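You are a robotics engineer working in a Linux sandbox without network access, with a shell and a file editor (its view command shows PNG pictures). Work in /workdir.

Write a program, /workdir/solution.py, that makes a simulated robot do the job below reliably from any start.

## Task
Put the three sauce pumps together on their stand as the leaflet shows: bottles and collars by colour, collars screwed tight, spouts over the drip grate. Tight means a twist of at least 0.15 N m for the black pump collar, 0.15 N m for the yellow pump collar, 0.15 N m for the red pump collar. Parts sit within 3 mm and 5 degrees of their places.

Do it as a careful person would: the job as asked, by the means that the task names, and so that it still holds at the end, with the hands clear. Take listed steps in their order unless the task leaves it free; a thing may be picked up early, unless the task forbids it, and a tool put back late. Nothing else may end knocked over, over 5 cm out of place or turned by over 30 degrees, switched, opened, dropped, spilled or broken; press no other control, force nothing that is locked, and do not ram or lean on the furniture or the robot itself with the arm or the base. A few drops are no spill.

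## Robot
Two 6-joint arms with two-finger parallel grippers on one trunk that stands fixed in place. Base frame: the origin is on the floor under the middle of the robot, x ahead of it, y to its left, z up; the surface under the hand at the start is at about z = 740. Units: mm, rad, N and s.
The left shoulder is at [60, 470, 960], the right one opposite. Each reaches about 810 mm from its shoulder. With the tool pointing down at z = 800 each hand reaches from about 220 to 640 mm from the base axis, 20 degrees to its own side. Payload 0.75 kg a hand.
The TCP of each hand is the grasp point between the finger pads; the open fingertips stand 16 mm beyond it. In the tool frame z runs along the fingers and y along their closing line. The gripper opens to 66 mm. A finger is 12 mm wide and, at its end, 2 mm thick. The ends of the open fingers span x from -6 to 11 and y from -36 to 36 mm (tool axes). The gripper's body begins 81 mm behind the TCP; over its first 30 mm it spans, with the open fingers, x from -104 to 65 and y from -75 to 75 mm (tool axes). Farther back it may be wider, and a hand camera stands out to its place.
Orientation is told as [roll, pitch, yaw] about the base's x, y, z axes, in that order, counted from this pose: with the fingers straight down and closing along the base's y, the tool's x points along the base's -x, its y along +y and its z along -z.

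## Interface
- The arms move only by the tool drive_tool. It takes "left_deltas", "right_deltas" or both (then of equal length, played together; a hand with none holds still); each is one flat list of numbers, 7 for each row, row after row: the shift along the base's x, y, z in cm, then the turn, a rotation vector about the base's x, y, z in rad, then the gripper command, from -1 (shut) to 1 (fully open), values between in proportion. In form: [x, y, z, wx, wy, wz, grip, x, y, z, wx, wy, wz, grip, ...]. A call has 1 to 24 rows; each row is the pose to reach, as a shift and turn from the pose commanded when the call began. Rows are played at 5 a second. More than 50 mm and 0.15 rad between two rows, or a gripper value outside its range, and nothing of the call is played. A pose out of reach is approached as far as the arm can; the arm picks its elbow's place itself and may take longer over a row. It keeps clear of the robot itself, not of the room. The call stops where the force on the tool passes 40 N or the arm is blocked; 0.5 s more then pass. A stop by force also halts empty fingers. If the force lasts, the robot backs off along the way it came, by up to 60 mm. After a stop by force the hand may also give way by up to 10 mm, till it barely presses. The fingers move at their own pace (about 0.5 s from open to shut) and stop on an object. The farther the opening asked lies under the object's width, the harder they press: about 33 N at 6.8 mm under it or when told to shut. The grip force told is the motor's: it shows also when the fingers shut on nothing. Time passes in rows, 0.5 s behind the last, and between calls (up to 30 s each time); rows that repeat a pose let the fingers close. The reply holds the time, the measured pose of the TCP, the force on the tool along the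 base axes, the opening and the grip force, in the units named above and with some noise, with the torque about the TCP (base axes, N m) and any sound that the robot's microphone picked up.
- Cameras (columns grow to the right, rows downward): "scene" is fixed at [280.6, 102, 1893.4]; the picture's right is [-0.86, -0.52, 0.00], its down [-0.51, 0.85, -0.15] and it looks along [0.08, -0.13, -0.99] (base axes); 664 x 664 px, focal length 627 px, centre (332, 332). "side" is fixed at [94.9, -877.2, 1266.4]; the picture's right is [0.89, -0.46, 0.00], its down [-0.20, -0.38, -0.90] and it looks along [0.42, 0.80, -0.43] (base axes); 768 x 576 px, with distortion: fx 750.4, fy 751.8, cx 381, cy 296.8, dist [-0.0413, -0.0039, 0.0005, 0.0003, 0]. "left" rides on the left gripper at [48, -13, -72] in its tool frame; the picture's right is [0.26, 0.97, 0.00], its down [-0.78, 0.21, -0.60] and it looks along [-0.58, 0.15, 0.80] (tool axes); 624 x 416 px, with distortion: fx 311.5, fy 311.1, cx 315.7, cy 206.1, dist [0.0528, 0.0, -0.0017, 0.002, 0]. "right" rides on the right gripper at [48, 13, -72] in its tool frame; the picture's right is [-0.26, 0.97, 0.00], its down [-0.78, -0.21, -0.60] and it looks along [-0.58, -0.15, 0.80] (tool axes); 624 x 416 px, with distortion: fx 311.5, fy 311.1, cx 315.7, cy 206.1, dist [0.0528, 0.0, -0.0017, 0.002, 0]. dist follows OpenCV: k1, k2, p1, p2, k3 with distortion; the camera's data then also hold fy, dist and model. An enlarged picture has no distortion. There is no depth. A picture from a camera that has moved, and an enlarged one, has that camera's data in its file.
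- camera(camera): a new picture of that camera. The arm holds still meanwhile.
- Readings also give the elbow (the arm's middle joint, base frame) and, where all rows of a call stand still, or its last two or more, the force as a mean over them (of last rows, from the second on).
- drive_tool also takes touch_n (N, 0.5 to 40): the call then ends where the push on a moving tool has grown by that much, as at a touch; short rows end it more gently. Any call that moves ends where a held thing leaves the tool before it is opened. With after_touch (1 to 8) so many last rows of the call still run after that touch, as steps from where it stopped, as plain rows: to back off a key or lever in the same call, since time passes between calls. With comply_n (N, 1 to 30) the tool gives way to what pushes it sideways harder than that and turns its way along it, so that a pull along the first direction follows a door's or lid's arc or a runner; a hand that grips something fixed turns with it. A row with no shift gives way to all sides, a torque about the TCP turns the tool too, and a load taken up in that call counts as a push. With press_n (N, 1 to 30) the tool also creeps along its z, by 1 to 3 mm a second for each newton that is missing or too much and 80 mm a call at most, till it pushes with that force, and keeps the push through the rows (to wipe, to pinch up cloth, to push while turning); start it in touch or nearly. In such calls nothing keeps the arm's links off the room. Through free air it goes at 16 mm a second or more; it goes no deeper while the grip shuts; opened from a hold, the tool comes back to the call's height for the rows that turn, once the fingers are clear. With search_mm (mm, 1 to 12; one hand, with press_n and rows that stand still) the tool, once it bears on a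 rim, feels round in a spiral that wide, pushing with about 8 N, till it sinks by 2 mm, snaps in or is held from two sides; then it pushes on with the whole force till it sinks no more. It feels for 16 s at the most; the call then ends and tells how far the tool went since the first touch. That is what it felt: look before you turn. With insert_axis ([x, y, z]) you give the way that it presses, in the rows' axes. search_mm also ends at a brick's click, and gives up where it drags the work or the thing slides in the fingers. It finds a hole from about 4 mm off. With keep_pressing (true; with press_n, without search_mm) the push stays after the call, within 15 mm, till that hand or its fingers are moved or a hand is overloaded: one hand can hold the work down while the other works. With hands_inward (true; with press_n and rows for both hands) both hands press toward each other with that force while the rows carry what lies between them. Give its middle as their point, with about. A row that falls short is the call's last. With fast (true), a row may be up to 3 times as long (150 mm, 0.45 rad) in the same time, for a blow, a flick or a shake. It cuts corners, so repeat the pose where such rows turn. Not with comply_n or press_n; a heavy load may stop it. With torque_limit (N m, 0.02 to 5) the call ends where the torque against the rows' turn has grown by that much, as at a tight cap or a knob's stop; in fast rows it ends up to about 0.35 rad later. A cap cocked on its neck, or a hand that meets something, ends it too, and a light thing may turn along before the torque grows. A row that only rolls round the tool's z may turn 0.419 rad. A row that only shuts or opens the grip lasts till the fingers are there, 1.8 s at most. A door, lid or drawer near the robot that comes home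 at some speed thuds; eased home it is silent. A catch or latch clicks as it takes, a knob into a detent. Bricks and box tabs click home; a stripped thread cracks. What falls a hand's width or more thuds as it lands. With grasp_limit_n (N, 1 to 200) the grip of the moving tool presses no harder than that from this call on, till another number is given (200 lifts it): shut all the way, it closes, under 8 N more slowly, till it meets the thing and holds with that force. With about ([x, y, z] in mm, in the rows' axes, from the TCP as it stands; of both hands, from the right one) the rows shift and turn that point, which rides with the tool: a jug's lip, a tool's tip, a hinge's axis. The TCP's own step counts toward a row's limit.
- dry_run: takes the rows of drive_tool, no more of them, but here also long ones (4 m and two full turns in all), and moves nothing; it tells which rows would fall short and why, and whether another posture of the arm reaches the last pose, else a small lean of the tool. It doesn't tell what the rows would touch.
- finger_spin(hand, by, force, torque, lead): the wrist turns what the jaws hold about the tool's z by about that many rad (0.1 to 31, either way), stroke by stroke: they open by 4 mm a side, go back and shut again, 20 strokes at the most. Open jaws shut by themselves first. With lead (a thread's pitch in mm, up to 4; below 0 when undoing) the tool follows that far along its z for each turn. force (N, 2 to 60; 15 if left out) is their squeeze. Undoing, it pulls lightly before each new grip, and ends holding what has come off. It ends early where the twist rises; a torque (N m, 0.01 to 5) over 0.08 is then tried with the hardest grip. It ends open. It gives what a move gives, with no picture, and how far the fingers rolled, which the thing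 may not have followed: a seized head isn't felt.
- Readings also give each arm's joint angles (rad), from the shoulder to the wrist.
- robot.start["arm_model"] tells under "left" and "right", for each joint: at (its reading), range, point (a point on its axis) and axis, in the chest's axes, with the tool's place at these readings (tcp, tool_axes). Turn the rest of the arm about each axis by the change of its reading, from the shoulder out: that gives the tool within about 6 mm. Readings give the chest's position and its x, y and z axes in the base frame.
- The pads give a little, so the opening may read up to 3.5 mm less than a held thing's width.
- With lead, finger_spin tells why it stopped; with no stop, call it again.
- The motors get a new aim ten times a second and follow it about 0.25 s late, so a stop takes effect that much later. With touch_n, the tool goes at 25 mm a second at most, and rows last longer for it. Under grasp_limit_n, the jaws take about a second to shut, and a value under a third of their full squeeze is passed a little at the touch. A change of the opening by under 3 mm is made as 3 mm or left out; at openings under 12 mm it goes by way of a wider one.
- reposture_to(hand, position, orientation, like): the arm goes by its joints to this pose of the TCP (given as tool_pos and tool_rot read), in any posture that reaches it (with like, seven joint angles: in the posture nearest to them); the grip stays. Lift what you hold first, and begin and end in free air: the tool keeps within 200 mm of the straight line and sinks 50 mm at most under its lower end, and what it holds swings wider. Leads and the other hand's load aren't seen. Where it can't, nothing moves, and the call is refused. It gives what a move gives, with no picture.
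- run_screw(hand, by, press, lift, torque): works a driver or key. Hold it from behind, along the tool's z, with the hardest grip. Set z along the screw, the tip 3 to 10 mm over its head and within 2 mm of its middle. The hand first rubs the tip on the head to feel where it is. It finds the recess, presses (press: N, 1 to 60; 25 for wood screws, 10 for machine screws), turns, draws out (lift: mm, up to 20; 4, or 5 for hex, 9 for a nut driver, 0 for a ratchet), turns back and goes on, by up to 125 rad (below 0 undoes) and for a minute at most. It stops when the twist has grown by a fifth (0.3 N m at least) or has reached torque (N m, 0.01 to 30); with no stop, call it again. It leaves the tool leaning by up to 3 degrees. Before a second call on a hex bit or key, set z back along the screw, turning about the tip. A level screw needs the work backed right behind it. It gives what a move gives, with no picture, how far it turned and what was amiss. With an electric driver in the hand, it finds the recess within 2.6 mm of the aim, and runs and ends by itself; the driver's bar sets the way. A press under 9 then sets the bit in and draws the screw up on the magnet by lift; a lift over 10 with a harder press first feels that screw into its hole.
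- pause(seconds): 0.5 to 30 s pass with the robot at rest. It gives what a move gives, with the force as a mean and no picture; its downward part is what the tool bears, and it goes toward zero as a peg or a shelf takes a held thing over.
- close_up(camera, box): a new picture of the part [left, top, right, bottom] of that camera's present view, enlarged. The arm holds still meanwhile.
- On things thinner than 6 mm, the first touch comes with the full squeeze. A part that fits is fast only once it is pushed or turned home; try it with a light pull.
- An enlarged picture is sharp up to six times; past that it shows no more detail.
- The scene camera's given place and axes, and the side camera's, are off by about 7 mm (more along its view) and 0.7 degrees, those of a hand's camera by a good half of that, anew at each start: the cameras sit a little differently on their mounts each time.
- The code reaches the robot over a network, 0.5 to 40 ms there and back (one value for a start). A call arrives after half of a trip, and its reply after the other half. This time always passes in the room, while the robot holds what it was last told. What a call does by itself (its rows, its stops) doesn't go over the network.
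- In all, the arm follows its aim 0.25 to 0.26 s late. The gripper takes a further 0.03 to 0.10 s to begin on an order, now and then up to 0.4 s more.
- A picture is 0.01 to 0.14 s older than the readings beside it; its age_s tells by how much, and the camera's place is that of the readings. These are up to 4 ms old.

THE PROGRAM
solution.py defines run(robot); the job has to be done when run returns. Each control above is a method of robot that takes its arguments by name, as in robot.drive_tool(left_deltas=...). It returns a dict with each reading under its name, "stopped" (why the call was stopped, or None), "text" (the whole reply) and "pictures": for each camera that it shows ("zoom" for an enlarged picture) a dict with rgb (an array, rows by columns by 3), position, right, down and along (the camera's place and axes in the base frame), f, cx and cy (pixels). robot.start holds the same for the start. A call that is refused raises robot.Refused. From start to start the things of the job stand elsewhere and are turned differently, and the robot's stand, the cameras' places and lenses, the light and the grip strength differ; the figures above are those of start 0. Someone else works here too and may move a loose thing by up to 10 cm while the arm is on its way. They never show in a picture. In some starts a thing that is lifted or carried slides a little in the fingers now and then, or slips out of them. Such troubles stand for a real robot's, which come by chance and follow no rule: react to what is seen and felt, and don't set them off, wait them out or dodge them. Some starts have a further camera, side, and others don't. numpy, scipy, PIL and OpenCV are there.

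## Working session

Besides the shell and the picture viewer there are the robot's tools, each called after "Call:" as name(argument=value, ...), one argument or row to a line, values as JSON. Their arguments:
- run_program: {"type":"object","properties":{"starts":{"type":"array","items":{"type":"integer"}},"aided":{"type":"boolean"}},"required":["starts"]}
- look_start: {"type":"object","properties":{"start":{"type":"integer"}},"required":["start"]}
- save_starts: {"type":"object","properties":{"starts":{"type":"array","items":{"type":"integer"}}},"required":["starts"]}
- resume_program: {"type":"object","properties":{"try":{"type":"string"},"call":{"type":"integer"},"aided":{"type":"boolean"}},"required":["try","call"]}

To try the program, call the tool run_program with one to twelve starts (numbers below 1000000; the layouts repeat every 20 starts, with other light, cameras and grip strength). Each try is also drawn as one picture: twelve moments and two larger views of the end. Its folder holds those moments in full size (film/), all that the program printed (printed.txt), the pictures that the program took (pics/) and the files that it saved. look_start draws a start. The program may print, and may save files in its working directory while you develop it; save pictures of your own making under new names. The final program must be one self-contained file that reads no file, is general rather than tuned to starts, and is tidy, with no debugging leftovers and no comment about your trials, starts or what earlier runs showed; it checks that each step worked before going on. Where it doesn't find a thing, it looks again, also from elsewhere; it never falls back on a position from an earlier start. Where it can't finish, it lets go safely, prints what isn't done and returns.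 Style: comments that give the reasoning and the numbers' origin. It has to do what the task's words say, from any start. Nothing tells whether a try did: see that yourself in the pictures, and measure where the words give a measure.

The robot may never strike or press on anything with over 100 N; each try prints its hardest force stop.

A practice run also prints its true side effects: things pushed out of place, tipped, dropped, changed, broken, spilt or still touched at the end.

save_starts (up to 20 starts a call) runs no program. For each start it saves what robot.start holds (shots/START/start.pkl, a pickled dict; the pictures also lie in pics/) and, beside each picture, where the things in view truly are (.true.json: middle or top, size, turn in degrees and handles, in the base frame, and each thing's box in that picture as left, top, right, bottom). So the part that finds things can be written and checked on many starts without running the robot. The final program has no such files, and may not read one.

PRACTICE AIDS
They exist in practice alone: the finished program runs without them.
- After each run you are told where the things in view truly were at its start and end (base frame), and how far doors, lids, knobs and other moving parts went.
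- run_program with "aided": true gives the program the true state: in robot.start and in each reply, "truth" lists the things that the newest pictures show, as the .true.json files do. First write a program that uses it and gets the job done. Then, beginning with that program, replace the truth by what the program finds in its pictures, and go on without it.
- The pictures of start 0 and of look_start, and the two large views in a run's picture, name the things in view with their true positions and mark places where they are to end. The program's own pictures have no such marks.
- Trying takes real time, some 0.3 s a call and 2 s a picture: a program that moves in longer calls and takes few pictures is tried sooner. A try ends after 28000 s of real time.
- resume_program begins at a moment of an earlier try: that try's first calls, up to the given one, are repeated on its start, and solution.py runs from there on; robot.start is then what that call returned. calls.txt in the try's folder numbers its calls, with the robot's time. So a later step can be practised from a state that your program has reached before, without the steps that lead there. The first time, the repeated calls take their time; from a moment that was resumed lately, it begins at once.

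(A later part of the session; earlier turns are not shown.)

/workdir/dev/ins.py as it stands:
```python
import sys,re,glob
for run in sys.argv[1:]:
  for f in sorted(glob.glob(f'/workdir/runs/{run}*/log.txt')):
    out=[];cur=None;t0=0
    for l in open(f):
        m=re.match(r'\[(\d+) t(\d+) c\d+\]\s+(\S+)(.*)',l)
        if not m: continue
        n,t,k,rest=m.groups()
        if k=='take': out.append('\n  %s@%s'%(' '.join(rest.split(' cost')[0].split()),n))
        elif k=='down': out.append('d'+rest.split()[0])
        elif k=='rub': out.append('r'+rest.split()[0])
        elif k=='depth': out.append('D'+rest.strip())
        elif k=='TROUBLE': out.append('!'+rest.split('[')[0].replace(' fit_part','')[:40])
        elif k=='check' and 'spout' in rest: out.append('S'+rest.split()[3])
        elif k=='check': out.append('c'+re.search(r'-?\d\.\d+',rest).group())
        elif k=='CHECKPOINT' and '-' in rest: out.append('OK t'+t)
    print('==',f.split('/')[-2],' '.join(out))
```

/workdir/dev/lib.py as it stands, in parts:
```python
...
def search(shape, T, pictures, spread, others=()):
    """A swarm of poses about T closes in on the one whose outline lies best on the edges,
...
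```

Call:
run_program(
  starts=[120,121,124,126,127,131,132,133,134,136,138,139],
  aided=true,
)

```text
start 120: the program ran to its end; ended at 1040 s after 711 calls; force stops 0; side effects: none; picture: runs/054_start120/film.png
truly, at the start (base frame, mm): sauce stand middle [502.0, 7.0, 757.0], turned -91.0 degrees; black sauce bottle middle [572.0, 291.0, 799.0], turned -92.0 degrees; pump barrel middle [642.0, -202.0, 754.0], turned -56.0 degrees; pump spring middle [430.0, -352.0, 759.0], turned -127.0 degrees; pump head middle [379.0, -163.0, 752.0], turned -61.0 degrees; yellow sauce bottle middle [664.0, 252.0, 795.0], turned -102.0 degrees; pump barrel middle [623.0, -329.0, 757.0], turned -71.0 degrees; pump spring middle [280.0, -244.0, 746.0], turned -83.0 degrees; pump head middle [312.0, -326.0, 752.0], turned 69.0 degrees; red sauce bottle middle [599.0, 379.0, 799.0], turned 132.0 degrees; pump barrel middle [612.0, -424.0, 758.0], turned 17.0 degrees; pump spring middle [324.0, -268.0, 759.0], turned -80.0 degrees; pump head middle [448.0, -262.0, 755.0], turned 173.0 degrees; drip gutter middle [429.0, 344.0, 756.0], turned 91.0 degrees; drip grate middle [351.0, 300.0, 758.0], turned -92.0 degrees; black pump collar middle [491.0, 181.0, 760.0], turned -15.0 degrees
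truly, at the end (base frame, mm): sauce stand middle [359.0, -34.0, 757.0], turned -90.0 degrees; black sauce bottle middle [386.0, 51.0, 797.0], turned -90.0 degrees; pump barrel middle [386.0, 51.0, 804.0], turned -155.0 degrees; pump spring middle [430.0, -352.0, 759.0], turned -127.0 degrees; pump head middle [471.0, -517.0, 747.0], turned -51.0 degrees; yellow sauce bottle middle [657.0, 252.0, 791.0], turned -101.0 degrees; pump barrel middle [623.0, -329.0, 757.0], turned -71.0 degrees; pump spring middle [280.0, -244.0, 746.0], turned -83.0 degrees; pump head middle [356.0, 51.0, 868.0], turned -90.0 degrees; red sauce bottle middle [596.0, 375.0, 799.0], turned 131.0 degrees; pump barrel middle [612.0, -424.0, 758.0], turned 17.0 degrees; pump spring middle [386.0, 50.0, 829.0], turned 70.0 degrees; pump head middle [448.0, -262.0, 755.0], turned 173.0 degrees; drip gutter middle [317.0, -33.0, 754.0], turned -90.0 degrees; drip grate middle [317.0, -33.0, 767.0], turned 90.0 degrees; black pump collar middle [386.0, 51.0, 849.0], turned -44.0 degrees
fit_part: the black bottle is not where it was seen

start 121: the program ran to its end; ended at 918 s after 654 calls; force stops 0; side effects: none; picture: runs/054_start121/film.png
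truly, at the start (base frame, mm): sauce stand middle [460.0, 23.0, 757.0], turned -9.0 degrees; black sauce bottle middle [591.0, 286.0, 799.0], turned 15.0 degrees; pump barrel middle [618.0, -262.0, 757.0], turned -164.0 degrees; pump spring middle [399.0, -286.0, 759.0], turned 9.0 degrees; pump head middle [337.0, -145.0, 749.0], turned -119.0 degrees; yellow sauce bottle middle [594.0, 181.0, 799.0], turned -147.0 degrees; pump barrel middle [610.0, -159.0, 749.0], turned 73.0 degrees; pump spring middle [456.0, -187.0, 759.0], turned 24.0 degrees; pump head middle [308.0, -239.0, 751.0], turned 42.0 degrees; red sauce bottle middle [638.0, 396.0, 799.0], turned 50.0 degrees; pump barrel middle [542.0, -380.0, 788.0], turned 101.0 degrees; pump spring middle [411.0, -203.0, 759.0], turned -137.0 degrees; pump head middle [429.0, -375.0, 755.0], turned -60.0 degrees; drip gutter middle [426.0, 297.0, 756.0], turned -91.0 degrees; drip grate middle [314.0, 306.0, 756.0], turned 90.0 degrees; black pump collar middle [494.0, 211.0, 760.0], turned -91.0 degrees
truly, at the end (base frame, mm): sauce stand middle [389.0, 86.0, 757.0], turned -3.0 degrees; black sauce bottle middle [591.0, 286.0, 799.0], turned 15.0 degrees; pump barrel middle [618.0, -262.0, 757.0], turned -164.0 degrees; pump spring middle [399.0, -286.0, 759.0], turned 9.0 degrees; pump head middle [337.0, -145.0, 749.0], turned -119.0 degrees; yellow sauce bottle middle [594.0, 181.0, 799.0], turned -147.0 degrees; pump barrel middle [610.0, -159.0, 749.0], turned 73.0 degrees; pump spring middle [456.0, -187.0, 759.0], turned 24.0 degrees; pump head middle [475.0, 80.0, 868.0], turned -1.0 degrees; red sauce bottle middle [475.0, 110.0, 797.0], turned 87.0 degrees; pump barrel middle [475.0, 110.0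, 804.0], turned -116.0 degrees; pump spring middle [475.0, 109.0, 829.0], turned 4.0 degrees; pump head middle [429.0, -375.0, 755.0], turned -60.0 degrees; drip gutter middle [386.0, 44.0, 754.0], turned -3.0 degrees; drip grate middle [385.0, 45.0, 767.0], turned -3.0 degrees; black pump collar middle [494.0, 211.0, 760.0], turned -91.0 degrees
fit_part: the gutter is not where it was seen

start 124: the program ran to its end; ended at 1084 s after 819 calls; force stops 0; side effects: none; picture: runs/054_start124/film.png
truly, at the start (base frame, mm): sauce stand middle [517.0, 104.0, 757.0], turned -178.0 degrees; black sauce bottle middle [662.0, 380.0, 799.0], turned 143.0 degrees; pump barrel middle [683.0, -148.0, 752.0], turned -27.0 degrees; pump spring middle [480.0, -317.0, 759.0], turned -109.0 degrees; pump head middle [350.0, -52.0, 747.0], turned 24.0 degrees; yellow sauce bottle middle [585.0, 279.0, 799.0], turned -87.0 degrees; pump barrel middle [669.0, -238.0, 757.0], turned -42.0 degrees; pump spring middle [352.0, -231.0, 759.0], turned -168.0 degrees; pump head middle [446.0, -196.0, 755.0], turned 37.0 degrees; red sauce bottle middle [643.0, 477.0, 799.0], turned 149.0 degrees; pump barrel middle [632.0, -341.0, 758.0], turned -12.0 degrees; pump spring middle [459.0, -33.0, 751.0], turned 89.0 degrees; pump head middle [526.0, -330.0, 755.0], turned -40.0 degrees; drip gutter middle [459.0, 405.0, 756.0], turned -97.0 degrees; drip grate middle [392.0, 413.0, 758.0], turned -97.0 degrees; black pump collar middle [504.0, 288.0, 760.0], turned 81.0 degrees
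truly, at the end (base frame, mm): sauce stand middle [437.0, 173.0, 757.0], turned 176.0 degrees; black sauce bottle middle [520.0, 139.0, 797.0], turned 176.0 degrees; pump barrel middle [683.0, -148.0, 752.0], turned -27.0 degrees; pump spring middle [480.0, -317.0, 759.0], turned -109.0 degrees; pump head middle [518.0, 170.0, 868.0], turned -176.0 degrees; yellow sauce bottle middle [585.0, 279.0, 799.0], turned -87.0 degrees; pump barrel middle [668.0, -238.0, 757.0], turned -43.0 degrees; pump spring middle [352.0, -231.0, 759.0], turned -168.0 degrees; pump head middle [446.0, -196.0, 755.0], turned 37.0 degrees; red sauce bottle middle [643.0, 477.0, 799.0], turned 149.0 degrees; pump barrel middle [520.0, 139.0, 804.0], turned 175.0 degrees; pump spring middle [520.0, 140.0, 829.0], turned 85.0 degrees; pump head middle [526.0, -330.0, 755.0], turned -40.0 degrees; drip gutter middle [441.0, 216.0, 754.0], turned -4.0 degrees; drip grate middle [442.0, 215.0, 767.0], turned 176.0 degrees; black pump collar middle [520.0, 139.0, 849.0], turned 60.0 degrees
fit_part: the grate is not down in its place
fit_part: the grate is not down in its place
fit_part: the fingers slipped off the collar

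start 126: the program ran to its end; ended at 1041 s after 782 calls; force stops 0; side effects: none; picture: runs/054_start126/film.png
truly, at the start (base frame, mm): sauce stand middle [476.0, -9.0, 757.0], turned 18.0 degrees; black sauce bottle middle [564.0, 300.0, 799.0], turned -93.0 degrees; pump barrel middle [643.0, -316.0, 755.0], turned 35.0 degrees; pump spring middle [461.0, -159.0, 751.0], turned 125.0 degrees; pump head middle [338.0, -424.0, 753.0], turned -8.0 degrees; yellow sauce bottle middle [613.0, 208.0, 799.0], turned -128.0 degrees; pump barrel middle [607.0, -238.0, 757.0], turned 16.0 degrees; pump spring middle [292.0, -282.0, 751.0], turned -80.0 degrees; pump head middle [455.0, -310.0, 777.0], turned -90.0 degrees; red sauce bottle middle [653.0, 334.0, 795.0], turned -114.0 degrees; pump barrel middle [571.0, -336.0, 782.0], turned 68.0 degrees; pump spring middle [409.0, -351.0, 759.0], turned -50.0 degrees; pump head middle [455.0, -395.0, 777.0], turned -90.0 degrees; drip gutter middle [409.0, 309.0, 756.0], turned -93.0 degrees; drip grate middle [343.0, 313.0, 758.0], turned -93.0 degrees; black pump collar middle [496.0, 202.0, 760.0], turned 85.0 degrees
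truly, at the end (base frame, mm): sauce stand middle [395.0, 49.0, 757.0], turned 17.0 degrees; black sauce bottle middle [564.0, 298.0, 799.0], turned -93.0 degrees; pump barrel middle [643.0, -317.0, 755.0], turned 36.0 degrees; pump spring middle [469.0, 101.0, 829.0], turned -114.0 degrees; pump head middle [336.0, -424.0, 753.0], turned -6.0 degrees; yellow sauce bottle middle [613.0, 206.0, 799.0], turned -128.0 degrees; pump barrel middle [606.0, -238.0, 757.0], turned 16.0 degrees; pump spring middle [292.0, -282.0, 751.0], turned -80.0 degrees; pump head middle [453.0, -310.0, 777.0], turned -90.0 degrees; red sauce bottle middle [468.0, 102.0, 797.0], turned -163.0 degrees; pump barrel middle [468.0, 101.0, 804.0], turned -78.0 degrees; pump spring middle [407.0, -351.0, 759.0], turned -50.0 degrees; pump head middle [476.0, 72.0, 868.0], turned 15.0 degrees; drip gutter middle [407.0, 9.0, 754.0], turned 17.0 degrees; drip grate middle [406.0, 9.0, 767.0], turned -163.0 degrees; black pump collar middle [496.0, 200.0, 760.0], turned 84.0 degrees
fit_part: the gutter is not where it was seen
fit_part: the barrel cannot be put in as it is held
fit_part: the barrel cannot be put in as it is held
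fit_part: the barrel cannot be put in as it is held
fit_part: the fingers shut to 21.6 mm on the barrel, not to 27.0
fit_part: the fingers slipped off the collar

start 127: the program ran to its end; ended at 1003 s after 700 calls; force stops 0; side effects: none; picture: runs/054_start127/film.png
truly, at the start (base frame, mm): sauce stand middle [453.0, 87.0, 757.0], turned -23.0 degrees; black sauce bottle middle [542.0, 404.0, 799.0], turned 83.0 degrees; pump barrel middle [505.0, -98.0, 756.0], turned -37.0 degrees; pump spring middle [263.0, -48.0, 751.0], turned 119.0 degrees; pump head middle [406.0, -201.0, 755.0], turned 168.0 degrees; yellow sauce bottle middle [539.0, 312.0, 799.0], turned -52.0 degrees; pump barrel middle [506.0, -116.0, 767.0], turned 152.0 degrees; pump spring middle [338.0, -66.0, 751.0], turned 82.0 degrees; pump head middle [303.0, -245.0, 756.0], turned 104.0 degrees; red sauce bottle middle [565.0, 486.0, 799.0], turned -136.0 degrees; pump barrel middle [568.0, -175.0, 757.0], turned -176.0 degrees; pump spring middle [379.0, -105.0, 759.0], turned -14.0 degrees; pump head middle [395.0, -348.0, 752.0], turned -34.0 degrees; drip gutter middle [354.0, 412.0, 756.0], turned -92.0 degrees; drip grate middle [287.0, 414.0, 758.0], turned -92.0 degrees; black pump collar middle [364.0, 265.0, 757.0], turned 80.0 degrees
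truly, at the end (base frame, mm): sauce stand middle [407.0, 133.0, 757.0], turned -23.0 degrees; black sauce bottle middle [542.0, 404.0, 799.0], turned 83.0 degrees; pump barrel middle [505.0, -98.0, 756.0], turned -37.0 degrees; pump spring middle [497.0, 126.0, 829.0], turned 160.0 degrees; pump head middle [406.0, -201.0, 755.0], turned 168.0 degrees; yellow sauce bottle middle [539.0, 312.0, 799.0], turned -52.0 degrees; pump barrel middle [506.0, -116.0, 767.0], turned 152.0 degrees; pump spring middle [338.0, -66.0, 751.0], turned 82.0 degrees; pump head middle [482.0, 100.0, 868.0], turned -28.0 degrees; red sauce bottle middle [496.0, 127.0, 797.0], turned 157.0 degrees; pump barrel middle [497.0, 127.0, 804.0], turned -173.0 degrees; pump spring middle [379.0, -105.0, 759.0], turned -14.0 degrees; pump head middle [395.0, -348.0, 752.0], turned -34.0 degrees; drip gutter middle [391.0, 92.0, 754.0], turned -23.0 degrees; drip grate middle [391.0, 91.0, 767.0], turned 157.0 degrees; black pump collar middle [364.0, 265.0, 757.0], turned 80.0 degrees
fit_part: the grate is not down in its place

start 131: the program ran to its end; ended at 938 s after 631 calls; force stops 0; side effects: none; picture: runs/054_start131/film.png
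truly, at the start (base frame, mm): sauce stand middle [500.0, -10.0, 757.0], turned -90.0 degrees; black sauce bottle middle [586.0, 307.0, 799.0], turned -99.0 degrees; pump barrel middle [593.0, -388.0, 757.0], turned -4.0 degrees; pump spring middle [357.0, -138.0, 751.0], turned -159.0 degrees; pump head middle [494.0, -193.0, 750.0], turned 11.0 degrees; yellow sauce bottle middle [551.0, 198.0, 799.0], turned 41.0 degrees; pump barrel middle [613.0, -187.0, 757.0], turned -32.0 degrees; pump spring middle [296.0, -186.0, 751.0], turned -83.0 degrees; pump head middle [455.0, -310.0, 777.0], turned -90.0 degrees; red sauce bottle middle [562.0, 384.0, 799.0], turned -91.0 degrees; pump barrel middle [542.0, -385.0, 788.0], turned 125.0 degrees; pump spring middle [454.0, -176.0, 759.0], turned -113.0 degrees; pump head middle [455.0, -395.0, 777.0], turned -90.0 degrees; drip gutter middle [405.0, 302.0, 756.0], turned -91.0 degrees; drip grate middle [338.0, 303.0, 758.0], turned -91.0 degrees; black pump collar middle [474.0, 216.0, 760.0], turned -91.0 degrees
truly, at the end (base frame, mm): sauce stand middle [349.0, 22.0, 757.0], turned -93.0 degrees; black sauce bottle middle [556.0, 308.0, 799.0], turned -99.0 degrees; pump barrel middle [597.0, -390.0, 757.0], turned -3.0 degrees; pump spring middle [419.0, -511.0, 751.0], turned 135.0 degrees; pump head middle [494.0, -193.0, 750.0], turned 12.0 degrees; yellow sauce bottle middle [551.0, 198.0, 799.0], turned 41.0 degrees; pump barrel middle [616.0, -190.0, 757.0], turned -31.0 degrees; pump spring middle [373.0, -64.0, 829.0], turned -93.0 degrees; pump head middle [458.0, -315.0, 776.0], turned -85.0 degrees; red sauce bottle middle [373.0, -64.0, 797.0], turned 177.0 degrees; pump barrel middle [373.0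, -64.0, 804.0], turned -123.0 degrees; pump spring middle [457.0, -178.0, 759.0], turned -112.0 degrees; pump head middle [342.0, -62.0, 867.0], turned -94.0 degrees; drip gutter middle [306.0, 26.0, 754.0], turned 87.0 degrees; drip grate middle [307.0, 26.0, 767.0], turned 87.0 degrees; black pump collar middle [474.0, 216.0, 760.0], turned -91.0 degrees

start 132: the program ran to its end; ended at 940 s after 682 calls; force stops 0; side effects: none; picture: runs/054_start132/film.png
truly, at the start (base frame, mm): sauce stand middle [492.0, -12.0, 757.0], turned 23.0 degrees; black sauce bottle middle [565.0, 290.0, 799.0], turned -90.0 degrees; pump barrel middle [654.0, -387.0, 753.0], turned -97.0 degrees; pump spring middle [297.0, -224.0, 746.0], turned -90.0 degrees; pump head middle [404.0, -188.0, 750.0], turned 159.0 degrees; yellow sauce bottle middle [661.0, 257.0, 795.0], turned 21.0 degrees; pump barrel middle [634.0, -276.0, 752.0], turned -42.0 degrees; pump spring middle [336.0, -406.0, 759.0], turned -22.0 degrees; pump head middle [430.0, -319.0, 755.0], turned -76.0 degrees; red sauce bottle middle [648.0, 408.0, 795.0], turned -177.0 degrees; pump barrel middle [654.0, -320.0, 753.0], turned 124.0 degrees; pump spring middle [320.0, -348.0, 759.0], turned 150.0 degrees; pump head middle [428.0, -382.0, 755.0], turned 102.0 degrees; drip gutter middle [410.0, 290.0, 756.0], turned -90.0 degrees; drip grate middle [343.0, 290.0, 758.0], turned -90.0 degrees; black pump collar middle [480.0, 205.0, 760.0], turned -90.0 degrees
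truly, at the end (base frame, mm): sauce stand middle [394.0, 42.0, 757.0], turned 17.0 degrees; black sauce bottle middle [565.0, 290.0, 799.0], turned -90.0 degrees; pump barrel middle [466.0, 95.0, 804.0], turned -159.0 degrees; pump spring middle [297.0, -224.0, 746.0], turned -90.0 degrees; pump head middle [478.0, 67.0, 869.0], turned 23.0 degrees; yellow sauce bottle middle [661.0, 257.0, 795.0], turned 21.0 degrees; pump barrel middle [634.0, -276.0, 752.0], turned -42.0 degrees; pump spring middle [336.0, -406.0, 759.0], turned -22.0 degrees; pump head middle [429.0, -320.0, 756.0], turned -51.0 degrees; red sauce bottle middle [466.0, 95.0, 797.0], turned 107.0 degrees; pump barrel middle [654.0, -320.0, 753.0], turned 124.0 degrees; pump spring middle [466.0, 94.0, 829.0], turned -5.0 degrees; pump head middle [393.0, -320.0, 764.0], turned 74.0 degrees; drip gutter middle [405.0, 2.0, 754.0], turned -163.0 degrees; drip grate middle [404.0, 3.0, 767.0], turned -163.0 degrees; black pump collar middle [480.0, 205.0, 760.0], turned -90.0 degrees
fit_part: the head has slipped: the fingers are at 0.0 mm

start 133: the program ran to its end; ended at 1136 s after 790 calls; force stops 0; side effects: none; picture: runs/054_start133/film.png
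truly, at the start (base frame, mm): sauce stand middle [531.0, 98.0, 757.0], turned -92.0 degrees; black sauce bottle middle [701.0, 349.0, 795.0], turned 72.0 degrees; pump barrel middle [625.0, -129.0, 794.0], turned 164.0 degrees; pump spring middle [416.0, -86.0, 759.0], turned -179.0 degrees; pump head middle [537.0, -276.0, 759.0], turned 61.0 degrees; yellow sauce bottle middle [659.0, 192.0, 767.0], turned -95.0 degrees; pump barrel middle [671.0, -122.0, 752.0], turned 86.0 degrees; pump spring middle [360.0, -284.0, 759.0], turned -145.0 degrees; pump head middle [459.0, -237.0, 755.0], turned 1.0 degrees; red sauce bottle middle [615.0, 504.0, 799.0], turned -27.0 degrees; pump barrel middle [709.0, -269.0, 749.0], turned 5.0 degrees; pump spring middle [453.0, -170.0, 759.0], turned 160.0 degrees; pump head middle [373.0, -213.0, 753.0], turned -74.0 degrees; drip gutter middle [456.0, 441.0, 756.0], turned 93.0 degrees; drip grate middle [393.0, 390.0, 758.0], turned -90.0 degrees; black pump collar middle [519.0, 328.0, 760.0], turned 30.0 degrees
truly, at the end (base frame, mm): sauce stand middle [375.0, 68.0, 757.0], turned -90.0 degrees; black sauce bottle middle [403.0, 152.0, 797.0], turned -180.0 degrees; pump barrel middle [403.0, 152.0, 804.0], turned -151.0 degrees; pump spring middle [416.0, -86.0, 759.0], turned -179.0 degrees; pump head middle [372.0, 157.0, 867.0], turned -99.0 degrees; yellow sauce bottle middle [659.0, 192.0, 767.0], turned -95.0 degrees; pump barrel middle [671.0, -122.0, 752.0], turned 86.0 degrees; pump spring middle [360.0, -284.0, 759.0], turned -145.0 degrees; pump head middle [459.0, -237.0, 755.0], turned 1.0 degrees; red sauce bottle middle [616.0, 502.0, 799.0], turned -27.0 degrees; pump barrel middle [709.0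, -269.0, 749.0], turned 5.0 degrees; pump spring middle [402.0, 152.0, 829.0], turned -64.0 degrees; pump head middle [373.0, -213.0, 753.0], turned -74.0 degrees; drip gutter middle [332.0, 67.0, 754.0], turned 90.0 degrees; drip grate middle [332.0, 66.0, 767.0], turned -90.0 degrees; black pump collar middle [403.0, 153.0, 849.0], turned -33.0 degrees
fit_part: the grate is not down in its place
fit_part: the grate is not down in its place

start 134: the program ran to its end; ended at 996 s after 720 calls; force stops 0; side effects: none; picture: runs/054_start134/film.png
truly, at the start (base frame, mm): sauce stand middle [523.0, -33.0, 757.0], turned 172.0 degrees; black sauce bottle middle [710.0, 226.0, 795.0], turned 61.0 degrees; pump barrel middle [670.0, -453.0, 754.0], turned -119.0 degrees; pump spring middle [504.0, -224.0, 759.0], turned -48.0 degrees; pump head middle [343.0, -394.0, 753.0], turned -57.0 degrees; yellow sauce bottle middle [624.0, 171.0, 799.0], turned -89.0 degrees; pump barrel middle [678.0, -323.0, 753.0], turned 113.0 degrees; pump spring middle [337.0, -233.0, 746.0], turned -96.0 degrees; pump head middle [493.0, -349.0, 777.0], turned -96.0 degrees; red sauce bottle middle [650.0, 335.0, 799.0], turned -85.0 degrees; pump barrel middle [660.0, -367.0, 757.0], turned -44.0 degrees; pump spring middle [429.0, -299.0, 759.0], turned 159.0 degrees; pump head middle [442.0, -414.0, 756.0], turned 113.0 degrees; drip gutter middle [468.0, 253.0, 756.0], turned -89.0 degrees; drip grate middle [401.0, 252.0, 758.0], turned -89.0 degrees; black pump collar middle [554.0, 115.0, 759.0], turned 6.0 degrees
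truly, at the end (base frame, mm): sauce stand middle [445.0, -68.0, 757.0], turned 156.0 degrees; black sauce bottle middle [511.0, -129.0, 797.0], turned -24.0 degrees; pump barrel middle [510.0, -128.0, 804.0], turned 37.0 degrees; pump spring middle [504.0, -224.0, 759.0], turned -48.0 degrees; pump head middle [343.0, -394.0, 753.0], turned -59.0 degrees; yellow sauce bottle middle [624.0, 171.0, 799.0], turned -89.0 degrees; pump barrel middle [678.0, -323.0, 753.0], turned 113.0 degrees; pump spring middle [337.0, -233.0, 746.0], turned -96.0 degrees; pump head middle [521.0, -100.0, 869.0], turned 160.0 degrees; red sauce bottle middle [650.0, 335.0, 799.0], turned -85.0 degrees; pump barrel middle [660.0, -367.0, 757.0], turned -44.0 degrees; pump spring middle [511.0, -128.0, 829.0], turned 164.0 degrees; pump head middle [442.0, -414.0, 756.0], turned 113.0 degrees; drip gutter middle [461.0, -29.0, 754.0], turned 156.0 degrees; drip grate middle [461.0, -28.0, 767.0], turned 156.0 degrees; black pump collar middle [511.0, -129.0, 849.0], turned 68.0 degrees
fit_part: the fingers shut to 0.0 mm on the spring, not to 12.0

start 136: the program ran to its end; ended at 1054 s after 729 calls; force stops 0; side effects: none; picture: runs/054_start136/film.png
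truly, at the start (base frame, mm): sauce stand middle [493.0, -74.0, 757.0], turned -15.0 degrees; black sauce bottle middle [656.0, 220.0, 799.0], turned 108.0 degrees; pump barrel middle [598.0, -403.0, 787.0], turned -60.0 degrees; pump spring middle [392.0, -409.0, 759.0], turned -177.0 degrees; pump head middle [524.0, -301.0, 755.0], turned -173.0 degrees; yellow sauce bottle middle [663.0, 99.0, 799.0], turned -179.0 degrees; pump barrel middle [745.0, -378.0, 749.0], turned 20.0 degrees; pump spring middle [345.0, -377.0, 751.0], turned -56.0 degrees; pump head middle [520.0, -359.0, 777.0], turned -93.0 degrees; red sauce bottle middle [770.0, 257.0, 791.0], turned -163.0 degrees; pump barrel middle [716.0, -442.0, 752.0], turned -93.0 degrees; pump spring middle [406.0, -305.0, 759.0], turned 127.0 degrees; pump head middle [453.0, -274.0, 757.0], turned -120.0 degrees; drip gutter middle [473.0, 227.0, 756.0], turned -90.0 degrees; drip grate middle [406.0, 228.0, 758.0], turned -90.0 degrees; black pump collar middle [552.0, 120.0, 760.0], turned -6.0 degrees
truly, at the end (base frame, mm): sauce stand middle [406.0, -131.0, 757.0], turned -1.0 degrees; black sauce bottle middle [656.0, 220.0, 799.0], turned 108.0 degrees; pump barrel middle [492.0, -103.0, 804.0], turned -83.0 degrees; pump spring middle [492.0, -104.0, 829.0], turned -24.0 degrees; pump head middle [524.0, -301.0, 755.0], turned -173.0 degrees; yellow sauce bottle middle [662.0, 99.0, 799.0], turned -179.0 degrees; pump barrel middle [745.0, -378.0, 749.0], turned 20.0 degrees; pump spring middle [345.0, -377.0, 751.0], turned -56.0 degrees; pump head middle [486.0, -133.0, 868.0], turned -12.0 degrees; red sauce bottle middle [492.0, -104.0, 797.0], turned 89.0 degrees; pump barrel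 middle [716.0, -442.0, 752.0], turned -93.0 degrees; pump spring middle [406.0, -305.0, 759.0], turned 127.0 degrees; pump head middle [453.0, -274.0, 757.0], turned -120.0 degrees; drip gutter middle [405.0, -174.0, 754.0], turned 179.0 degrees; drip grate middle [404.0, -173.0, 767.0], turned 179.0 degrees; black pump collar middle [551.0, 121.0, 760.0], turned -7.0 degrees
fit_part: the left arm fell short

start 138: the program ran to its end; ended at 866 s after 605 calls; force stops 0; side effects: none; picture: runs/054_start138/film.png
truly, at the start (base frame, mm): sauce stand middle [484.0, 14.0, 757.0], turned 18.0 degrees; black sauce bottle middle [697.0, 341.0, 767.0], turned -89.0 degrees; pump barrel middle [625.0, -410.0, 757.0], turned -148.0 degrees; pump spring middle [308.0, -218.0, 759.0], turned 10.0 degrees; pump head middle [401.0, -386.0, 757.0], turned -108.0 degrees; yellow sauce bottle middle [565.0, 245.0, 799.0], turned 150.0 degrees; pump barrel middle [544.0, -150.0, 749.0], turned 69.0 degrees; pump spring middle [392.0, -131.0, 751.0], turned -16.0 degrees; pump head middle [317.0, -331.0, 753.0], turned 57.0 degrees; red sauce bottle middle [562.0, 389.0, 799.0], turned -89.0 degrees; pump barrel middle [661.0, -339.0, 749.0], turned 7.0 degrees; pump spring middle [477.0, -165.0, 751.0], turned 117.0 degrees; pump head middle [449.0, -282.0, 755.0], turned -174.0 degrees; drip gutter middle [409.0, 300.0, 756.0], turned -89.0 degrees; drip grate middle [342.0, 299.0, 758.0], turned -89.0 degrees; black pump collar middle [473.0, 177.0, 760.0], turned -59.0 degrees
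truly, at the end (base frame, mm): sauce stand middle [406.0, 47.0, 757.0], turned 19.0 degrees; black sauce bottle middle [697.0, 341.0, 767.0], turned -89.0 degrees; pump barrel middle [476.0, 101.0, 804.0], turned -158.0 degrees; pump spring middle [308.0, -218.0, 759.0], turned 10.0 degrees; pump head middle [401.0, -386.0, 757.0], turned -108.0 degrees; yellow sauce bottle middle [565.0, 245.0, 799.0], turned 150.0 degrees; pump barrel middle [544.0, -150.0, 749.0], turned 69.0 degrees; pump spring middle [392.0, -131.0, 751.0], turned -16.0 degrees; pump head middle [317.0, -331.0, 753.0], turned 57.0 degrees; red sauce bottle middle [477.0, 102.0, 797.0], turned -161.0 degrees; pump barrel middle [661.0, -339.0, 749.0], turned 7.0 degrees; pump spring middle [477.0, 101.0, 829.0], turned -129.0 degrees; pump head middle [489.0, 75.0, 869.0], turned 25.0 degrees; drip gutter middle [419.0, 7.0, 754.0], turned -161.0 degrees; drip grate middle [418.0, 7.0, 767.0], turned -161.0 degrees; black pump collar middle [473.0, 177.0, 760.0], turned -59.0 degrees
fit_part: the red collar is not where it was seen

start 139: the program ran to its end; ended at 912 s after 628 calls; force stops 0; side effects: none; picture: runs/054_start139/film.png
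truly, at the start (base frame, mm): sauce stand middle [419.0, 148.0, 757.0], turned -35.0 degrees; black sauce bottle middle [654.0, 431.0, 795.0], turned 56.0 degrees; pump barrel middle [646.0, -191.0, 753.0], turned 82.0 degrees; pump spring middle [389.0, -15.0, 751.0], turned -7.0 degrees; pump head middle [487.0, -60.0, 755.0], turned -144.0 degrees; yellow sauce bottle middle [563.0, 357.0, 799.0], turned -87.0 degrees; pump barrel middle [641.0, -114.0, 753.0], turned 131.0 degrees; pump spring middle [316.0, -209.0, 759.0], turned 85.0 degrees; pump head middle [413.0, -49.0, 753.0], turned -178.0 degrees; red sauce bottle middle [776.0, 496.0, 791.0], turned -59.0 degrees; pump barrel middle [636.0, -36.0, 749.0], turned -12.0 degrees; pump spring middle [292.0, -265.0, 751.0], turned -171.0 degrees; pump head middle [455.0, -245.0, 777.0], turned -90.0 degrees; drip gutter middle [404.0, 435.0, 756.0], turned -87.0 degrees; drip grate middle [337.0, 432.0, 758.0], turned -87.0 degrees; black pump collar middle [478.0, 353.0, 760.0], turned -87.0 degrees
truly, at the end (base frame, mm): sauce stand middle [419.0, 148.0, 757.0], turned -35.0 degrees; black sauce bottle middle [654.0, 431.0, 795.0], turned 56.0 degrees; pump barrel middle [505.0, 123.0, 804.0], turned 148.0 degrees; pump spring middle [389.0, -15.0, 751.0], turned -7.0 degrees; pump head middle [487.0, -61.0, 755.0], turned -145.0 degrees; yellow sauce bottle middle [563.0, 357.0, 799.0], turned -87.0 degrees; pump barrel middle [638.0, -111.0, 752.0], turned 133.0 degrees; pump spring middle [505.0, 122.0, 829.0], turned -139.0 degrees; pump head middle [412.0, -49.0, 753.0], turned -178.0 degrees; red sauce bottle middle [506.0, 123.0, 797.0], turned -35.0 degrees; pump barrel middle [636.0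, -36.0, 749.0], turned -12.0 degrees; pump spring middle [292.0, -265.0, 751.0], turned -171.0 degrees; pump head middle [486.0, 100.0, 869.0], turned -41.0 degrees; drip gutter middle [395.0, 111.0, 754.0], turned -35.0 degrees; drip grate middle [395.0, 110.0, 767.0], turned -35.0 degrees; black pump collar middle [478.0, 353.0, 760.0], turned -87.0 degrees
```

```bash
cd /workdir; for f in runs/054_*/log.txt; do echo "== $(echo $f | cut -c15-17)"; grep -e LEVER -e GIVEUP $f | python3 -c "
import sys,re
for l in sys.stdin:
    if 'failed' in l or 'GIVEUP' in l: print('  ',l.strip()[-80:]); continue
    h=re.search(r\"\('p head', \[(.*?)\], (\S+), (\S+)\)\",l); tr=re.findall(r'\((-?[\d.]+), (-?[\d.]+)\)',l)
    a=l.split('LEVER')[1].split()
    print('  ',a[0],a[1:4] if tr else '',tr[-1] if tr else '','TILT',h and h.group(2),h and h.group(1),end=';')
print()
" | sed "s/'//g; s/\.0//g; s/  */ /g"; done
```

```text
== 120
 0 TILT 4 -83, -7, 128; 1 [8, 25.3, 25.3] (11.1, 3.3) TILT 4 -83, -8, 128; -1 [8, 25.2, 25.2] (6.3, 3.3) TILT 3 -83, -7, 129; 1 [8, 25.3, 25.2] (10.5, 3.1) TILT 4 -83, -8, 128; 1 [25, 24.8, 24.8] (8.2, 3.8) TILT 4 -83, -8, 128;
== 121
 0 TILT 3 89, -2, 128; 1 [8, 25.3, 25.3] (11.4, 3.5) TILT 4 89, -2, 128; -1 [8, 25.3, 25.3] (5.2, 3.2) TILT 3 89, -2, 129; 1 [8, 25.3, 25.1] (12.1, 3.4) TILT 4 91, -1, 128; 1 [25, 24.6, 24.3] (11.4, 3.8) TILT 4 89, -2, 128;
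== 124
 0 TILT 4 -85, -9, 128; 1 [8, 25.5, 25.5] (10.9, 3.3) TILT 5 -84, -10, 128; -1 [8, 25.5, 25.5] (6, 3.5) TILT 6 -85, -9, 128; 1 [8, 25.8, 25.5] (11.8, 3) TILT 5 -82, -10, 128; 1 [25, 25, 24.8] (12.3, 3.1) TILT 5 -80, -10, 128;
== 126
 0 TILT 3 81, 6, 128; 1 [8, 25.3, 24.6] (16.1, 2.4) TILT 3 81, 6, 128; -1 [8, 25.3, 25.3] (10.9, 3) TILT 3 81, 7, 128; 1 [8, 24.9, 24.4] (12.5, 3.8) TILT 3 81, 6, 128; 1 [25, 24.2, 24.2] (12.8, 3.2) TILT 3 79, 6, 128;
== 127
 0 TILT 5 81, -10, 128; 1 [8, 24.8, 24.2] (11.2, 3.6) TILT 5 81, -10, 128; -1 [8, 25.4, 25.4] (6, 4.4) TILT 4 81, -10, 128; 1 [8, 24.2, 24.2] (10.7, 3.4) TILT 5 80, -10, 128; 1 [25, 24.5, 24.2] (6.9, 3.3) TILT 4 79, -10, 128;
== 131
 0 TILT 3 86, -6, 128; 1 [8, 25.2, 25.2] (9.9, 4.3) TILT 5 85, -7, 127; -1 [8, 25.2, 25.2] (6.7, 3.3) TILT 6 85, -6, 127; 1 [8, 25.2, 25.2] (10, 3.5) TILT 6 85, -7, 127; 1 [25, 24.5, 24.5] (10.4, 4.2) TILT 6 86, -7, 127;
== 132
 0 TILT 3 85, -3, 129; hand): the held thing left the tool; the commanded pose is now the measured one
 -1 [8, 25.2, 25.2] (8, 3.1) TILT 3 87, -3, 129; 1 [8, 25.2, 24.8] (13.4, 3.2) TILT 3 88, -3, 129; 1 [25, 24.5, 24.5] (10.4, 3.2) TILT 3 88, -3, 129;
== 133
 0 TILT 5 -89, -1, 127; 1 [8, 25.2, 25.5] (14.6, 4.3) TILT 6 -92, -2, 127; -1 [8, 25.2, 25.2] (6.2, 3.3) TILT 5 -92, -1, 127; 1 [8, 25.2, 25.2] (13.5, 3.1) TILT 6 -94, -2, 127; 1 [25, 24.5, 24.5] (10.9, 3) TILT 6 -94, -2, 127;
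== 134
 0 TILT 3 -78, -5, 129; 1 [8, 25.4, 25.1] (12.7, 3.3) TILT 3 -77, -6, 129; -1 [8, 25.4, 25.4] (10.7, 3.3) TILT 2 -76, -4, 129; 1 [8, 25.4, 25.4] (12.4, 3.6) TILT 3 -76, -5, 129; 1 [25, 24.8, 24.5] (12.5, 4.5) TILT 3 -75, -6, 129;
== 136
 0 TILT 5 82, 2, 127; 1 [8, 25.1, 25.1] (12.7, 3.9) TILT 5 79, 2, 127; -1 [8, 24.1, 24.1] (7, 4.8) TILT 5 80, 3, 127; 1 [8, 25.4, 25.3] (12.1, 3.2) TILT 5 77, 2, 128; 1 [25, 24.7, 24.6] (10.9, 3.1) TILT 5 76, 3, 128;
== 138
 0 TILT 1 84, 1, 129; 1 [8, 25.2, 24.1] (14.4, 3.9) TILT 3 85, 0, 129; -1 [8, 25.2, 25.2] (9.2, 3.8) TILT 3 86, 1, 129; 1 [8, 25.2, 24.8] (11.8, 4.1) TILT 3 87, 1, 129; 1 [25, 24.5, 24.5] (9.8, 3.5) TILT 2 86, 1, 129;
== 139
 0 TILT 2 86, -1, 129; 1 [8, 25.5, 25.3] (10.2, 4) TILT 2 85, -1, 129; -1 [8, 25.5, 25.5] (1.4, 3.5) TILT 2 86, -1, 129; 1 [8, 25.5, 25.1] (10.2, 4.5) TILT 2 84, -0, 129; 1 [25, 24.6, 24.6] (7.4, 3.1) TILT 2 83, -1, 129;
```

```bash
cd /workdir; python3 dev/ins.py 054 | sed 's/OK t[0-9]*//; s/  */ /g' | awk '/^==/{printf "\n%s:",substr($2,10); next} {sub(/ (left|right)@/,"@"); printf "%s;", $0}' | sed 's/ c0\.[0-9]*//g; s/ ;/;/g' | cut -c1-420
```

```text
120: gutter@53; grate@103; head@152; stand@192 ! the black bottle is not where it was se; black bottle@255 d24.9 D3.1 r0.6 D26.5; barrel@315 d0.5 D63.7; spring@365 d10.6 D-0.9 r0.9 D9.7; black collar@431 d5.6 r1.1; head@537 d0.3 D12.9 S-99.0 S-2.0 S2.5 S1.2 S0.7;
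121: stand@50; gutter@86 ! the gutter is not where it was seen; gutter@110; grate@160; red bottle@209 d25.8 D2.0 r-0.5 D28.1; barrel@270 d-1.4 D67.0; spring@333 d8.0 D0.5 r6.0 D0.4 r0.4 D6.8; red collar@393 d9.6 r6.9 r6.5 r1.4; head@518 d15.7 D4.7 S-34.0 S-0.2 S-1.2;
124: stand@50; gutter@87; grate@134 ! the grate is not down in its place; grate@199 ! the grate is not down in its place; grate@270; black bottle@322 d13.4 D13.5; barrel@373 d61.3 D7.8 r0.6 D69.5; spring@450 d0.2 D6.0; black collar@500 d2.9 ! the fingers slipped off the collar; head@641 d20.3 D-2.9 r1.6 D16.9 S-121.0 S-2.9 S0.0 S-9.0;
126: stand@47; gutter@83 ! the gutter is not where it was seen; gutter@107; grate@157; red bottle@212 d0.3 D26.7; barrel@265 ! the barrel cannot be put in as it is he ! the barrel cannot be put in as it is he ! the barrel cannot be put in as it is he; barrel@343 ! the fingers shut to 21.6 mm on the barr; barrel@377 d0.4 D62.9; spring@431 d6.9 D-0.7 r-0.3 D7.1; red collar@486 d8.3 r2.2 ! the fingers slipped off the co
127: stand@48; gutter@84; grate@128 ! the grate is not down in its place; grate@196; red bottle@247 d-0.2 D29.0; barrel@299 d-0.2 D57.8; spring@356 d5.9 D-0.1 r-1.1 D5.2; red collar@405 d8.9 r2.7; head@498 d31.3 D-10.1 r19.3 D1.1 r23.0 D-1.8 r22.8 D-1.5 d1.5 D20.4 S140.0 S-0.9 S4.3;
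131: gutter@50; grate@98; spring@149; stand@191; red bottle@227 d25.4 D2.0 r0.2 D28.4; barrel@283 d1.5 D65.6; spring@351 d5.2 D4.6; red collar@401 d9.6 r3.3; head@502 d0.9 D21.0 S1.3 S2.1;
132: stand@46; gutter@83; grate@128; red bottle@172 d25.8 D1.6 r19.4 D8.4 r-0.0 D28.1; barrel@233 d47.7 D14.1 r4.5 D59.6; spring@307 d9.9 D0.6 r9.5 D0.9 r1.0 D9.5; red collar@369 d6.8 r2.5; head@469 ! the head has slipped: the fingers are a; head@505 d-0.5 D20.7 S121.5 S8.7 S-0.0 S-5.5;
133: stand@48; gutter@84; grate@133 ! the grate is not down in its place; grate@202 ! the grate is not down in its place; grate@274; black bottle@324 d24.6 D3.2 r9.1 D19.0; barrel@398 d8.7 D80.5; spring@458 d2.9 D10.1; black collar@506 d2.1; head@610 d-1.7 D19.7 S80.5 S3.4 S-0.1 S9.4;
134: stand@46; gutter@81; grate@131; black bottle@178; black bottle@225 d25.0 D4.5 r14.3 D12.5; barrel@287 d0.6 D68.5; spring@341 ! the fingers shut to 0.0 mm on the sprin; spring@376 d-0.4 D5.8; black collar@426; black collar@465 d7.3 r1.7; head@570 d0.7 D20.1 S-79.5 S0.9 S-5.2;
136: stand@47; gutter@85; grate@133; stand@177; red bottle@217 ! the left arm fell short; red bottle@254; red bottle@299 d26.5 D2.2 r0.1 D27.9; barrel@357 d1.0 D68.7; spring@416 d2.3 D8.7; red collar@470 d9.0 r6.0 r1.4; head@579 d22.3 D-0.8 r0.7 D20.5 S1.3 S12.3;
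138: stand@46; gutter@82; grate@130; red bottle@180 d16.8 D11.6; barrel@224 d15.4 D54.3; spring@275 d2.5 D4.4; red collar@326 ! the red collar is not where it was seen; red collar@350 d9.9 r6.9 r7.1 r2.4; head@454 d20.3 D-2.4 r10.8 D11.0 S-20.5 S-1.3 S-5.4;
139: gutter@51; grate@103; red bottle@154 d25.7 D2.3 r0.4 D27.3; barrel@222; barrel@266 d32.6 D33.3 r4.8 D60.4; spring@332 d3.1 D4.3; red collar@381 d8.9 r1.0; head@495 d18.4 D5.7 S-19.0 S-0.6 S5.8;
```

```bash
cd /workdir; ls; wc -l src/*.py; cat build.sh; cat dev/j1.py; cat dev/j3.py
```

```text
build.sh
dev
old
pics
runs
shots
solution.py
src
start0
   185 src/a_geometry.py
   170 src/b_shapes.py
   143 src/b_things.py
   403 src/c_vision.py
   286 src/d_arm.py
   175 src/e_calibration.py
   274 src/f_world.py
   300 src/g_planning.py
   339 src/h_handling.py
   312 src/i_fitting.py
   231 src/j_job.py
  2818 total
#!/bin/bash
# ./build.sh            -> final solution.py (dev lines stripped); ./build.sh exp.py -> dev solution with experiment
cd /workdir
cat src/*.py dev/devtools.py > dev/lib.py
if [ -z "$1" ]; then python3 dev/strip.py > solution.py; else cat dev/lib.py "$@" > solution.py; fi
python3 -m py_compile solution.py && rm -rf __pycache__
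_note2=note; _troubles=[]
def note(*w):
    _note2(*w)
    if w and w[0]=='TROUBLE':
        _troubles.append(str(w[2]))
        if not isinstance(w[2],Trouble) or len(_troubles)>22 or _troubles[-7:].count(str(w[2]))>5: raise KeyboardInterrupt
def run(robot):
    job,_=begin(robot)
    try: job.do()
    except (Trouble,KeyboardInterrupt) as t: _note2('GIVEUP',t)
    job.leave(); note('END',[(k.name,p) for k,p in job.open_steps()]); verdict(job)
_note2=note; CAP_CALLS=900
def note(*w):
    _note2(*w)
    if w and w[0]=='TROUBLE' and not isinstance(w[2],Trouble): raise KeyboardInterrupt
    if _robot and _robot.n>CAP_CALLS and w[0] not in('END','GIVEUP','LEVER'): raise KeyboardInterrupt
def tilt_now(job,arm,cap):
    (arm or job.scene).picture(cap,70)
    t=_robot.truth; S=job.world.stand.T
    return [(i['name'][-6:],np.round(apply(inverse(S),i['centre'])).tolist(),i['tilt'],i['yaw']) for i in t if ('head' in i['name'] or 'barrel' in i['name'] or 'bottle' in i['name']) and norm(np.subtract(i['centre'],cap)[:2])<45]
def lever(job,head,sign,force,far=16):
    seat,hosts=job.world.seat(HEAD,head.pump),job.hosts(HEAD,head.pump); cap=apply(seat,Z*48)
    arm=job.nearer_arm(cap,50)
    lean=np.clip((norm((cap-arm.base)[:2])-540)/200,0,0.17)
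    roll=wrap(heading(forward(0,plumb(arm,cap,0,lean))[:3,1])-heading(head.T[:3,0]),np.pi)
    job.planner.travel(arm,plumb(arm,cap+Z*22,roll,lean))
    T,score=job.locate(head,job.pictures_of(head,[(arm,None)],hosts,seat[:3,3],cap,70),(head.T,[1.2,1.2,3],1.5))
    high=(T-seat)[2,3]*(score>0.25)
    arm.close_in(forward(arm.base,plumb(arm,cap+Z*high,roll,lean)),stride=3)
    arm.grip(0,grasp_limit_n=force); w=arm.width
    way=sign*job.world.stand.T[:3,1]; TRACE.clear()
    left=arm.close_in(shifted(arm.tool,way*far),way=way,stride=2.5,touch=far+1)
    tr=[(round(float(far+t[:3]@way),1),round(float(t[-1]),1)) for t in TRACE]; w2=arm.width
    arm.grip(50,grasp_limit_n=200); arm.rise(25)
    note('LEVER',sign,force,w,w2,tr,tilt_now(job,arm,cap))
def run(robot):
    global CAP_CALLS
    job,_=begin(robot)
    try:
        for action in job.prepare,job.take_stock: job.persist(action); checkpoint(job,action.__name__)
        pump=max(POCKETS,key=lambda p:job.world.seat(BOTTLE,p)[0,3])
        STEPS[2:]=[(k,pump) for k in (BOTTLE,BARREL,SPRING,COLLAR,HEAD)]
        for kind,p in job.open_steps():
            job.planner.detours=0; job.persist(job.fit_part,kind,p); checkpoint(job,f'{kind.name}-{p}')
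        head=job.world.fitted(HEAD,pump); CAP_CALLS=980
        note('LEVER',0,tilt_now(job,None,apply(head.T,Z*48)))
        for sign,force in (1,8),(-1,8),(1,8),(1,25):
            try: lever(job,head,sign,force)
            except Trouble as t: note('LEVER failed',t); job.free_hands(False)
        job.spout_turn(head)
    except (Trouble,KeyboardInterrupt) as t: _note2('GIVEUP',t)
    CAP_CALLS=1e9
    job.leave(); note('END',[(k.name,p) for k,p in job.open_steps()]); verdict(job)
```

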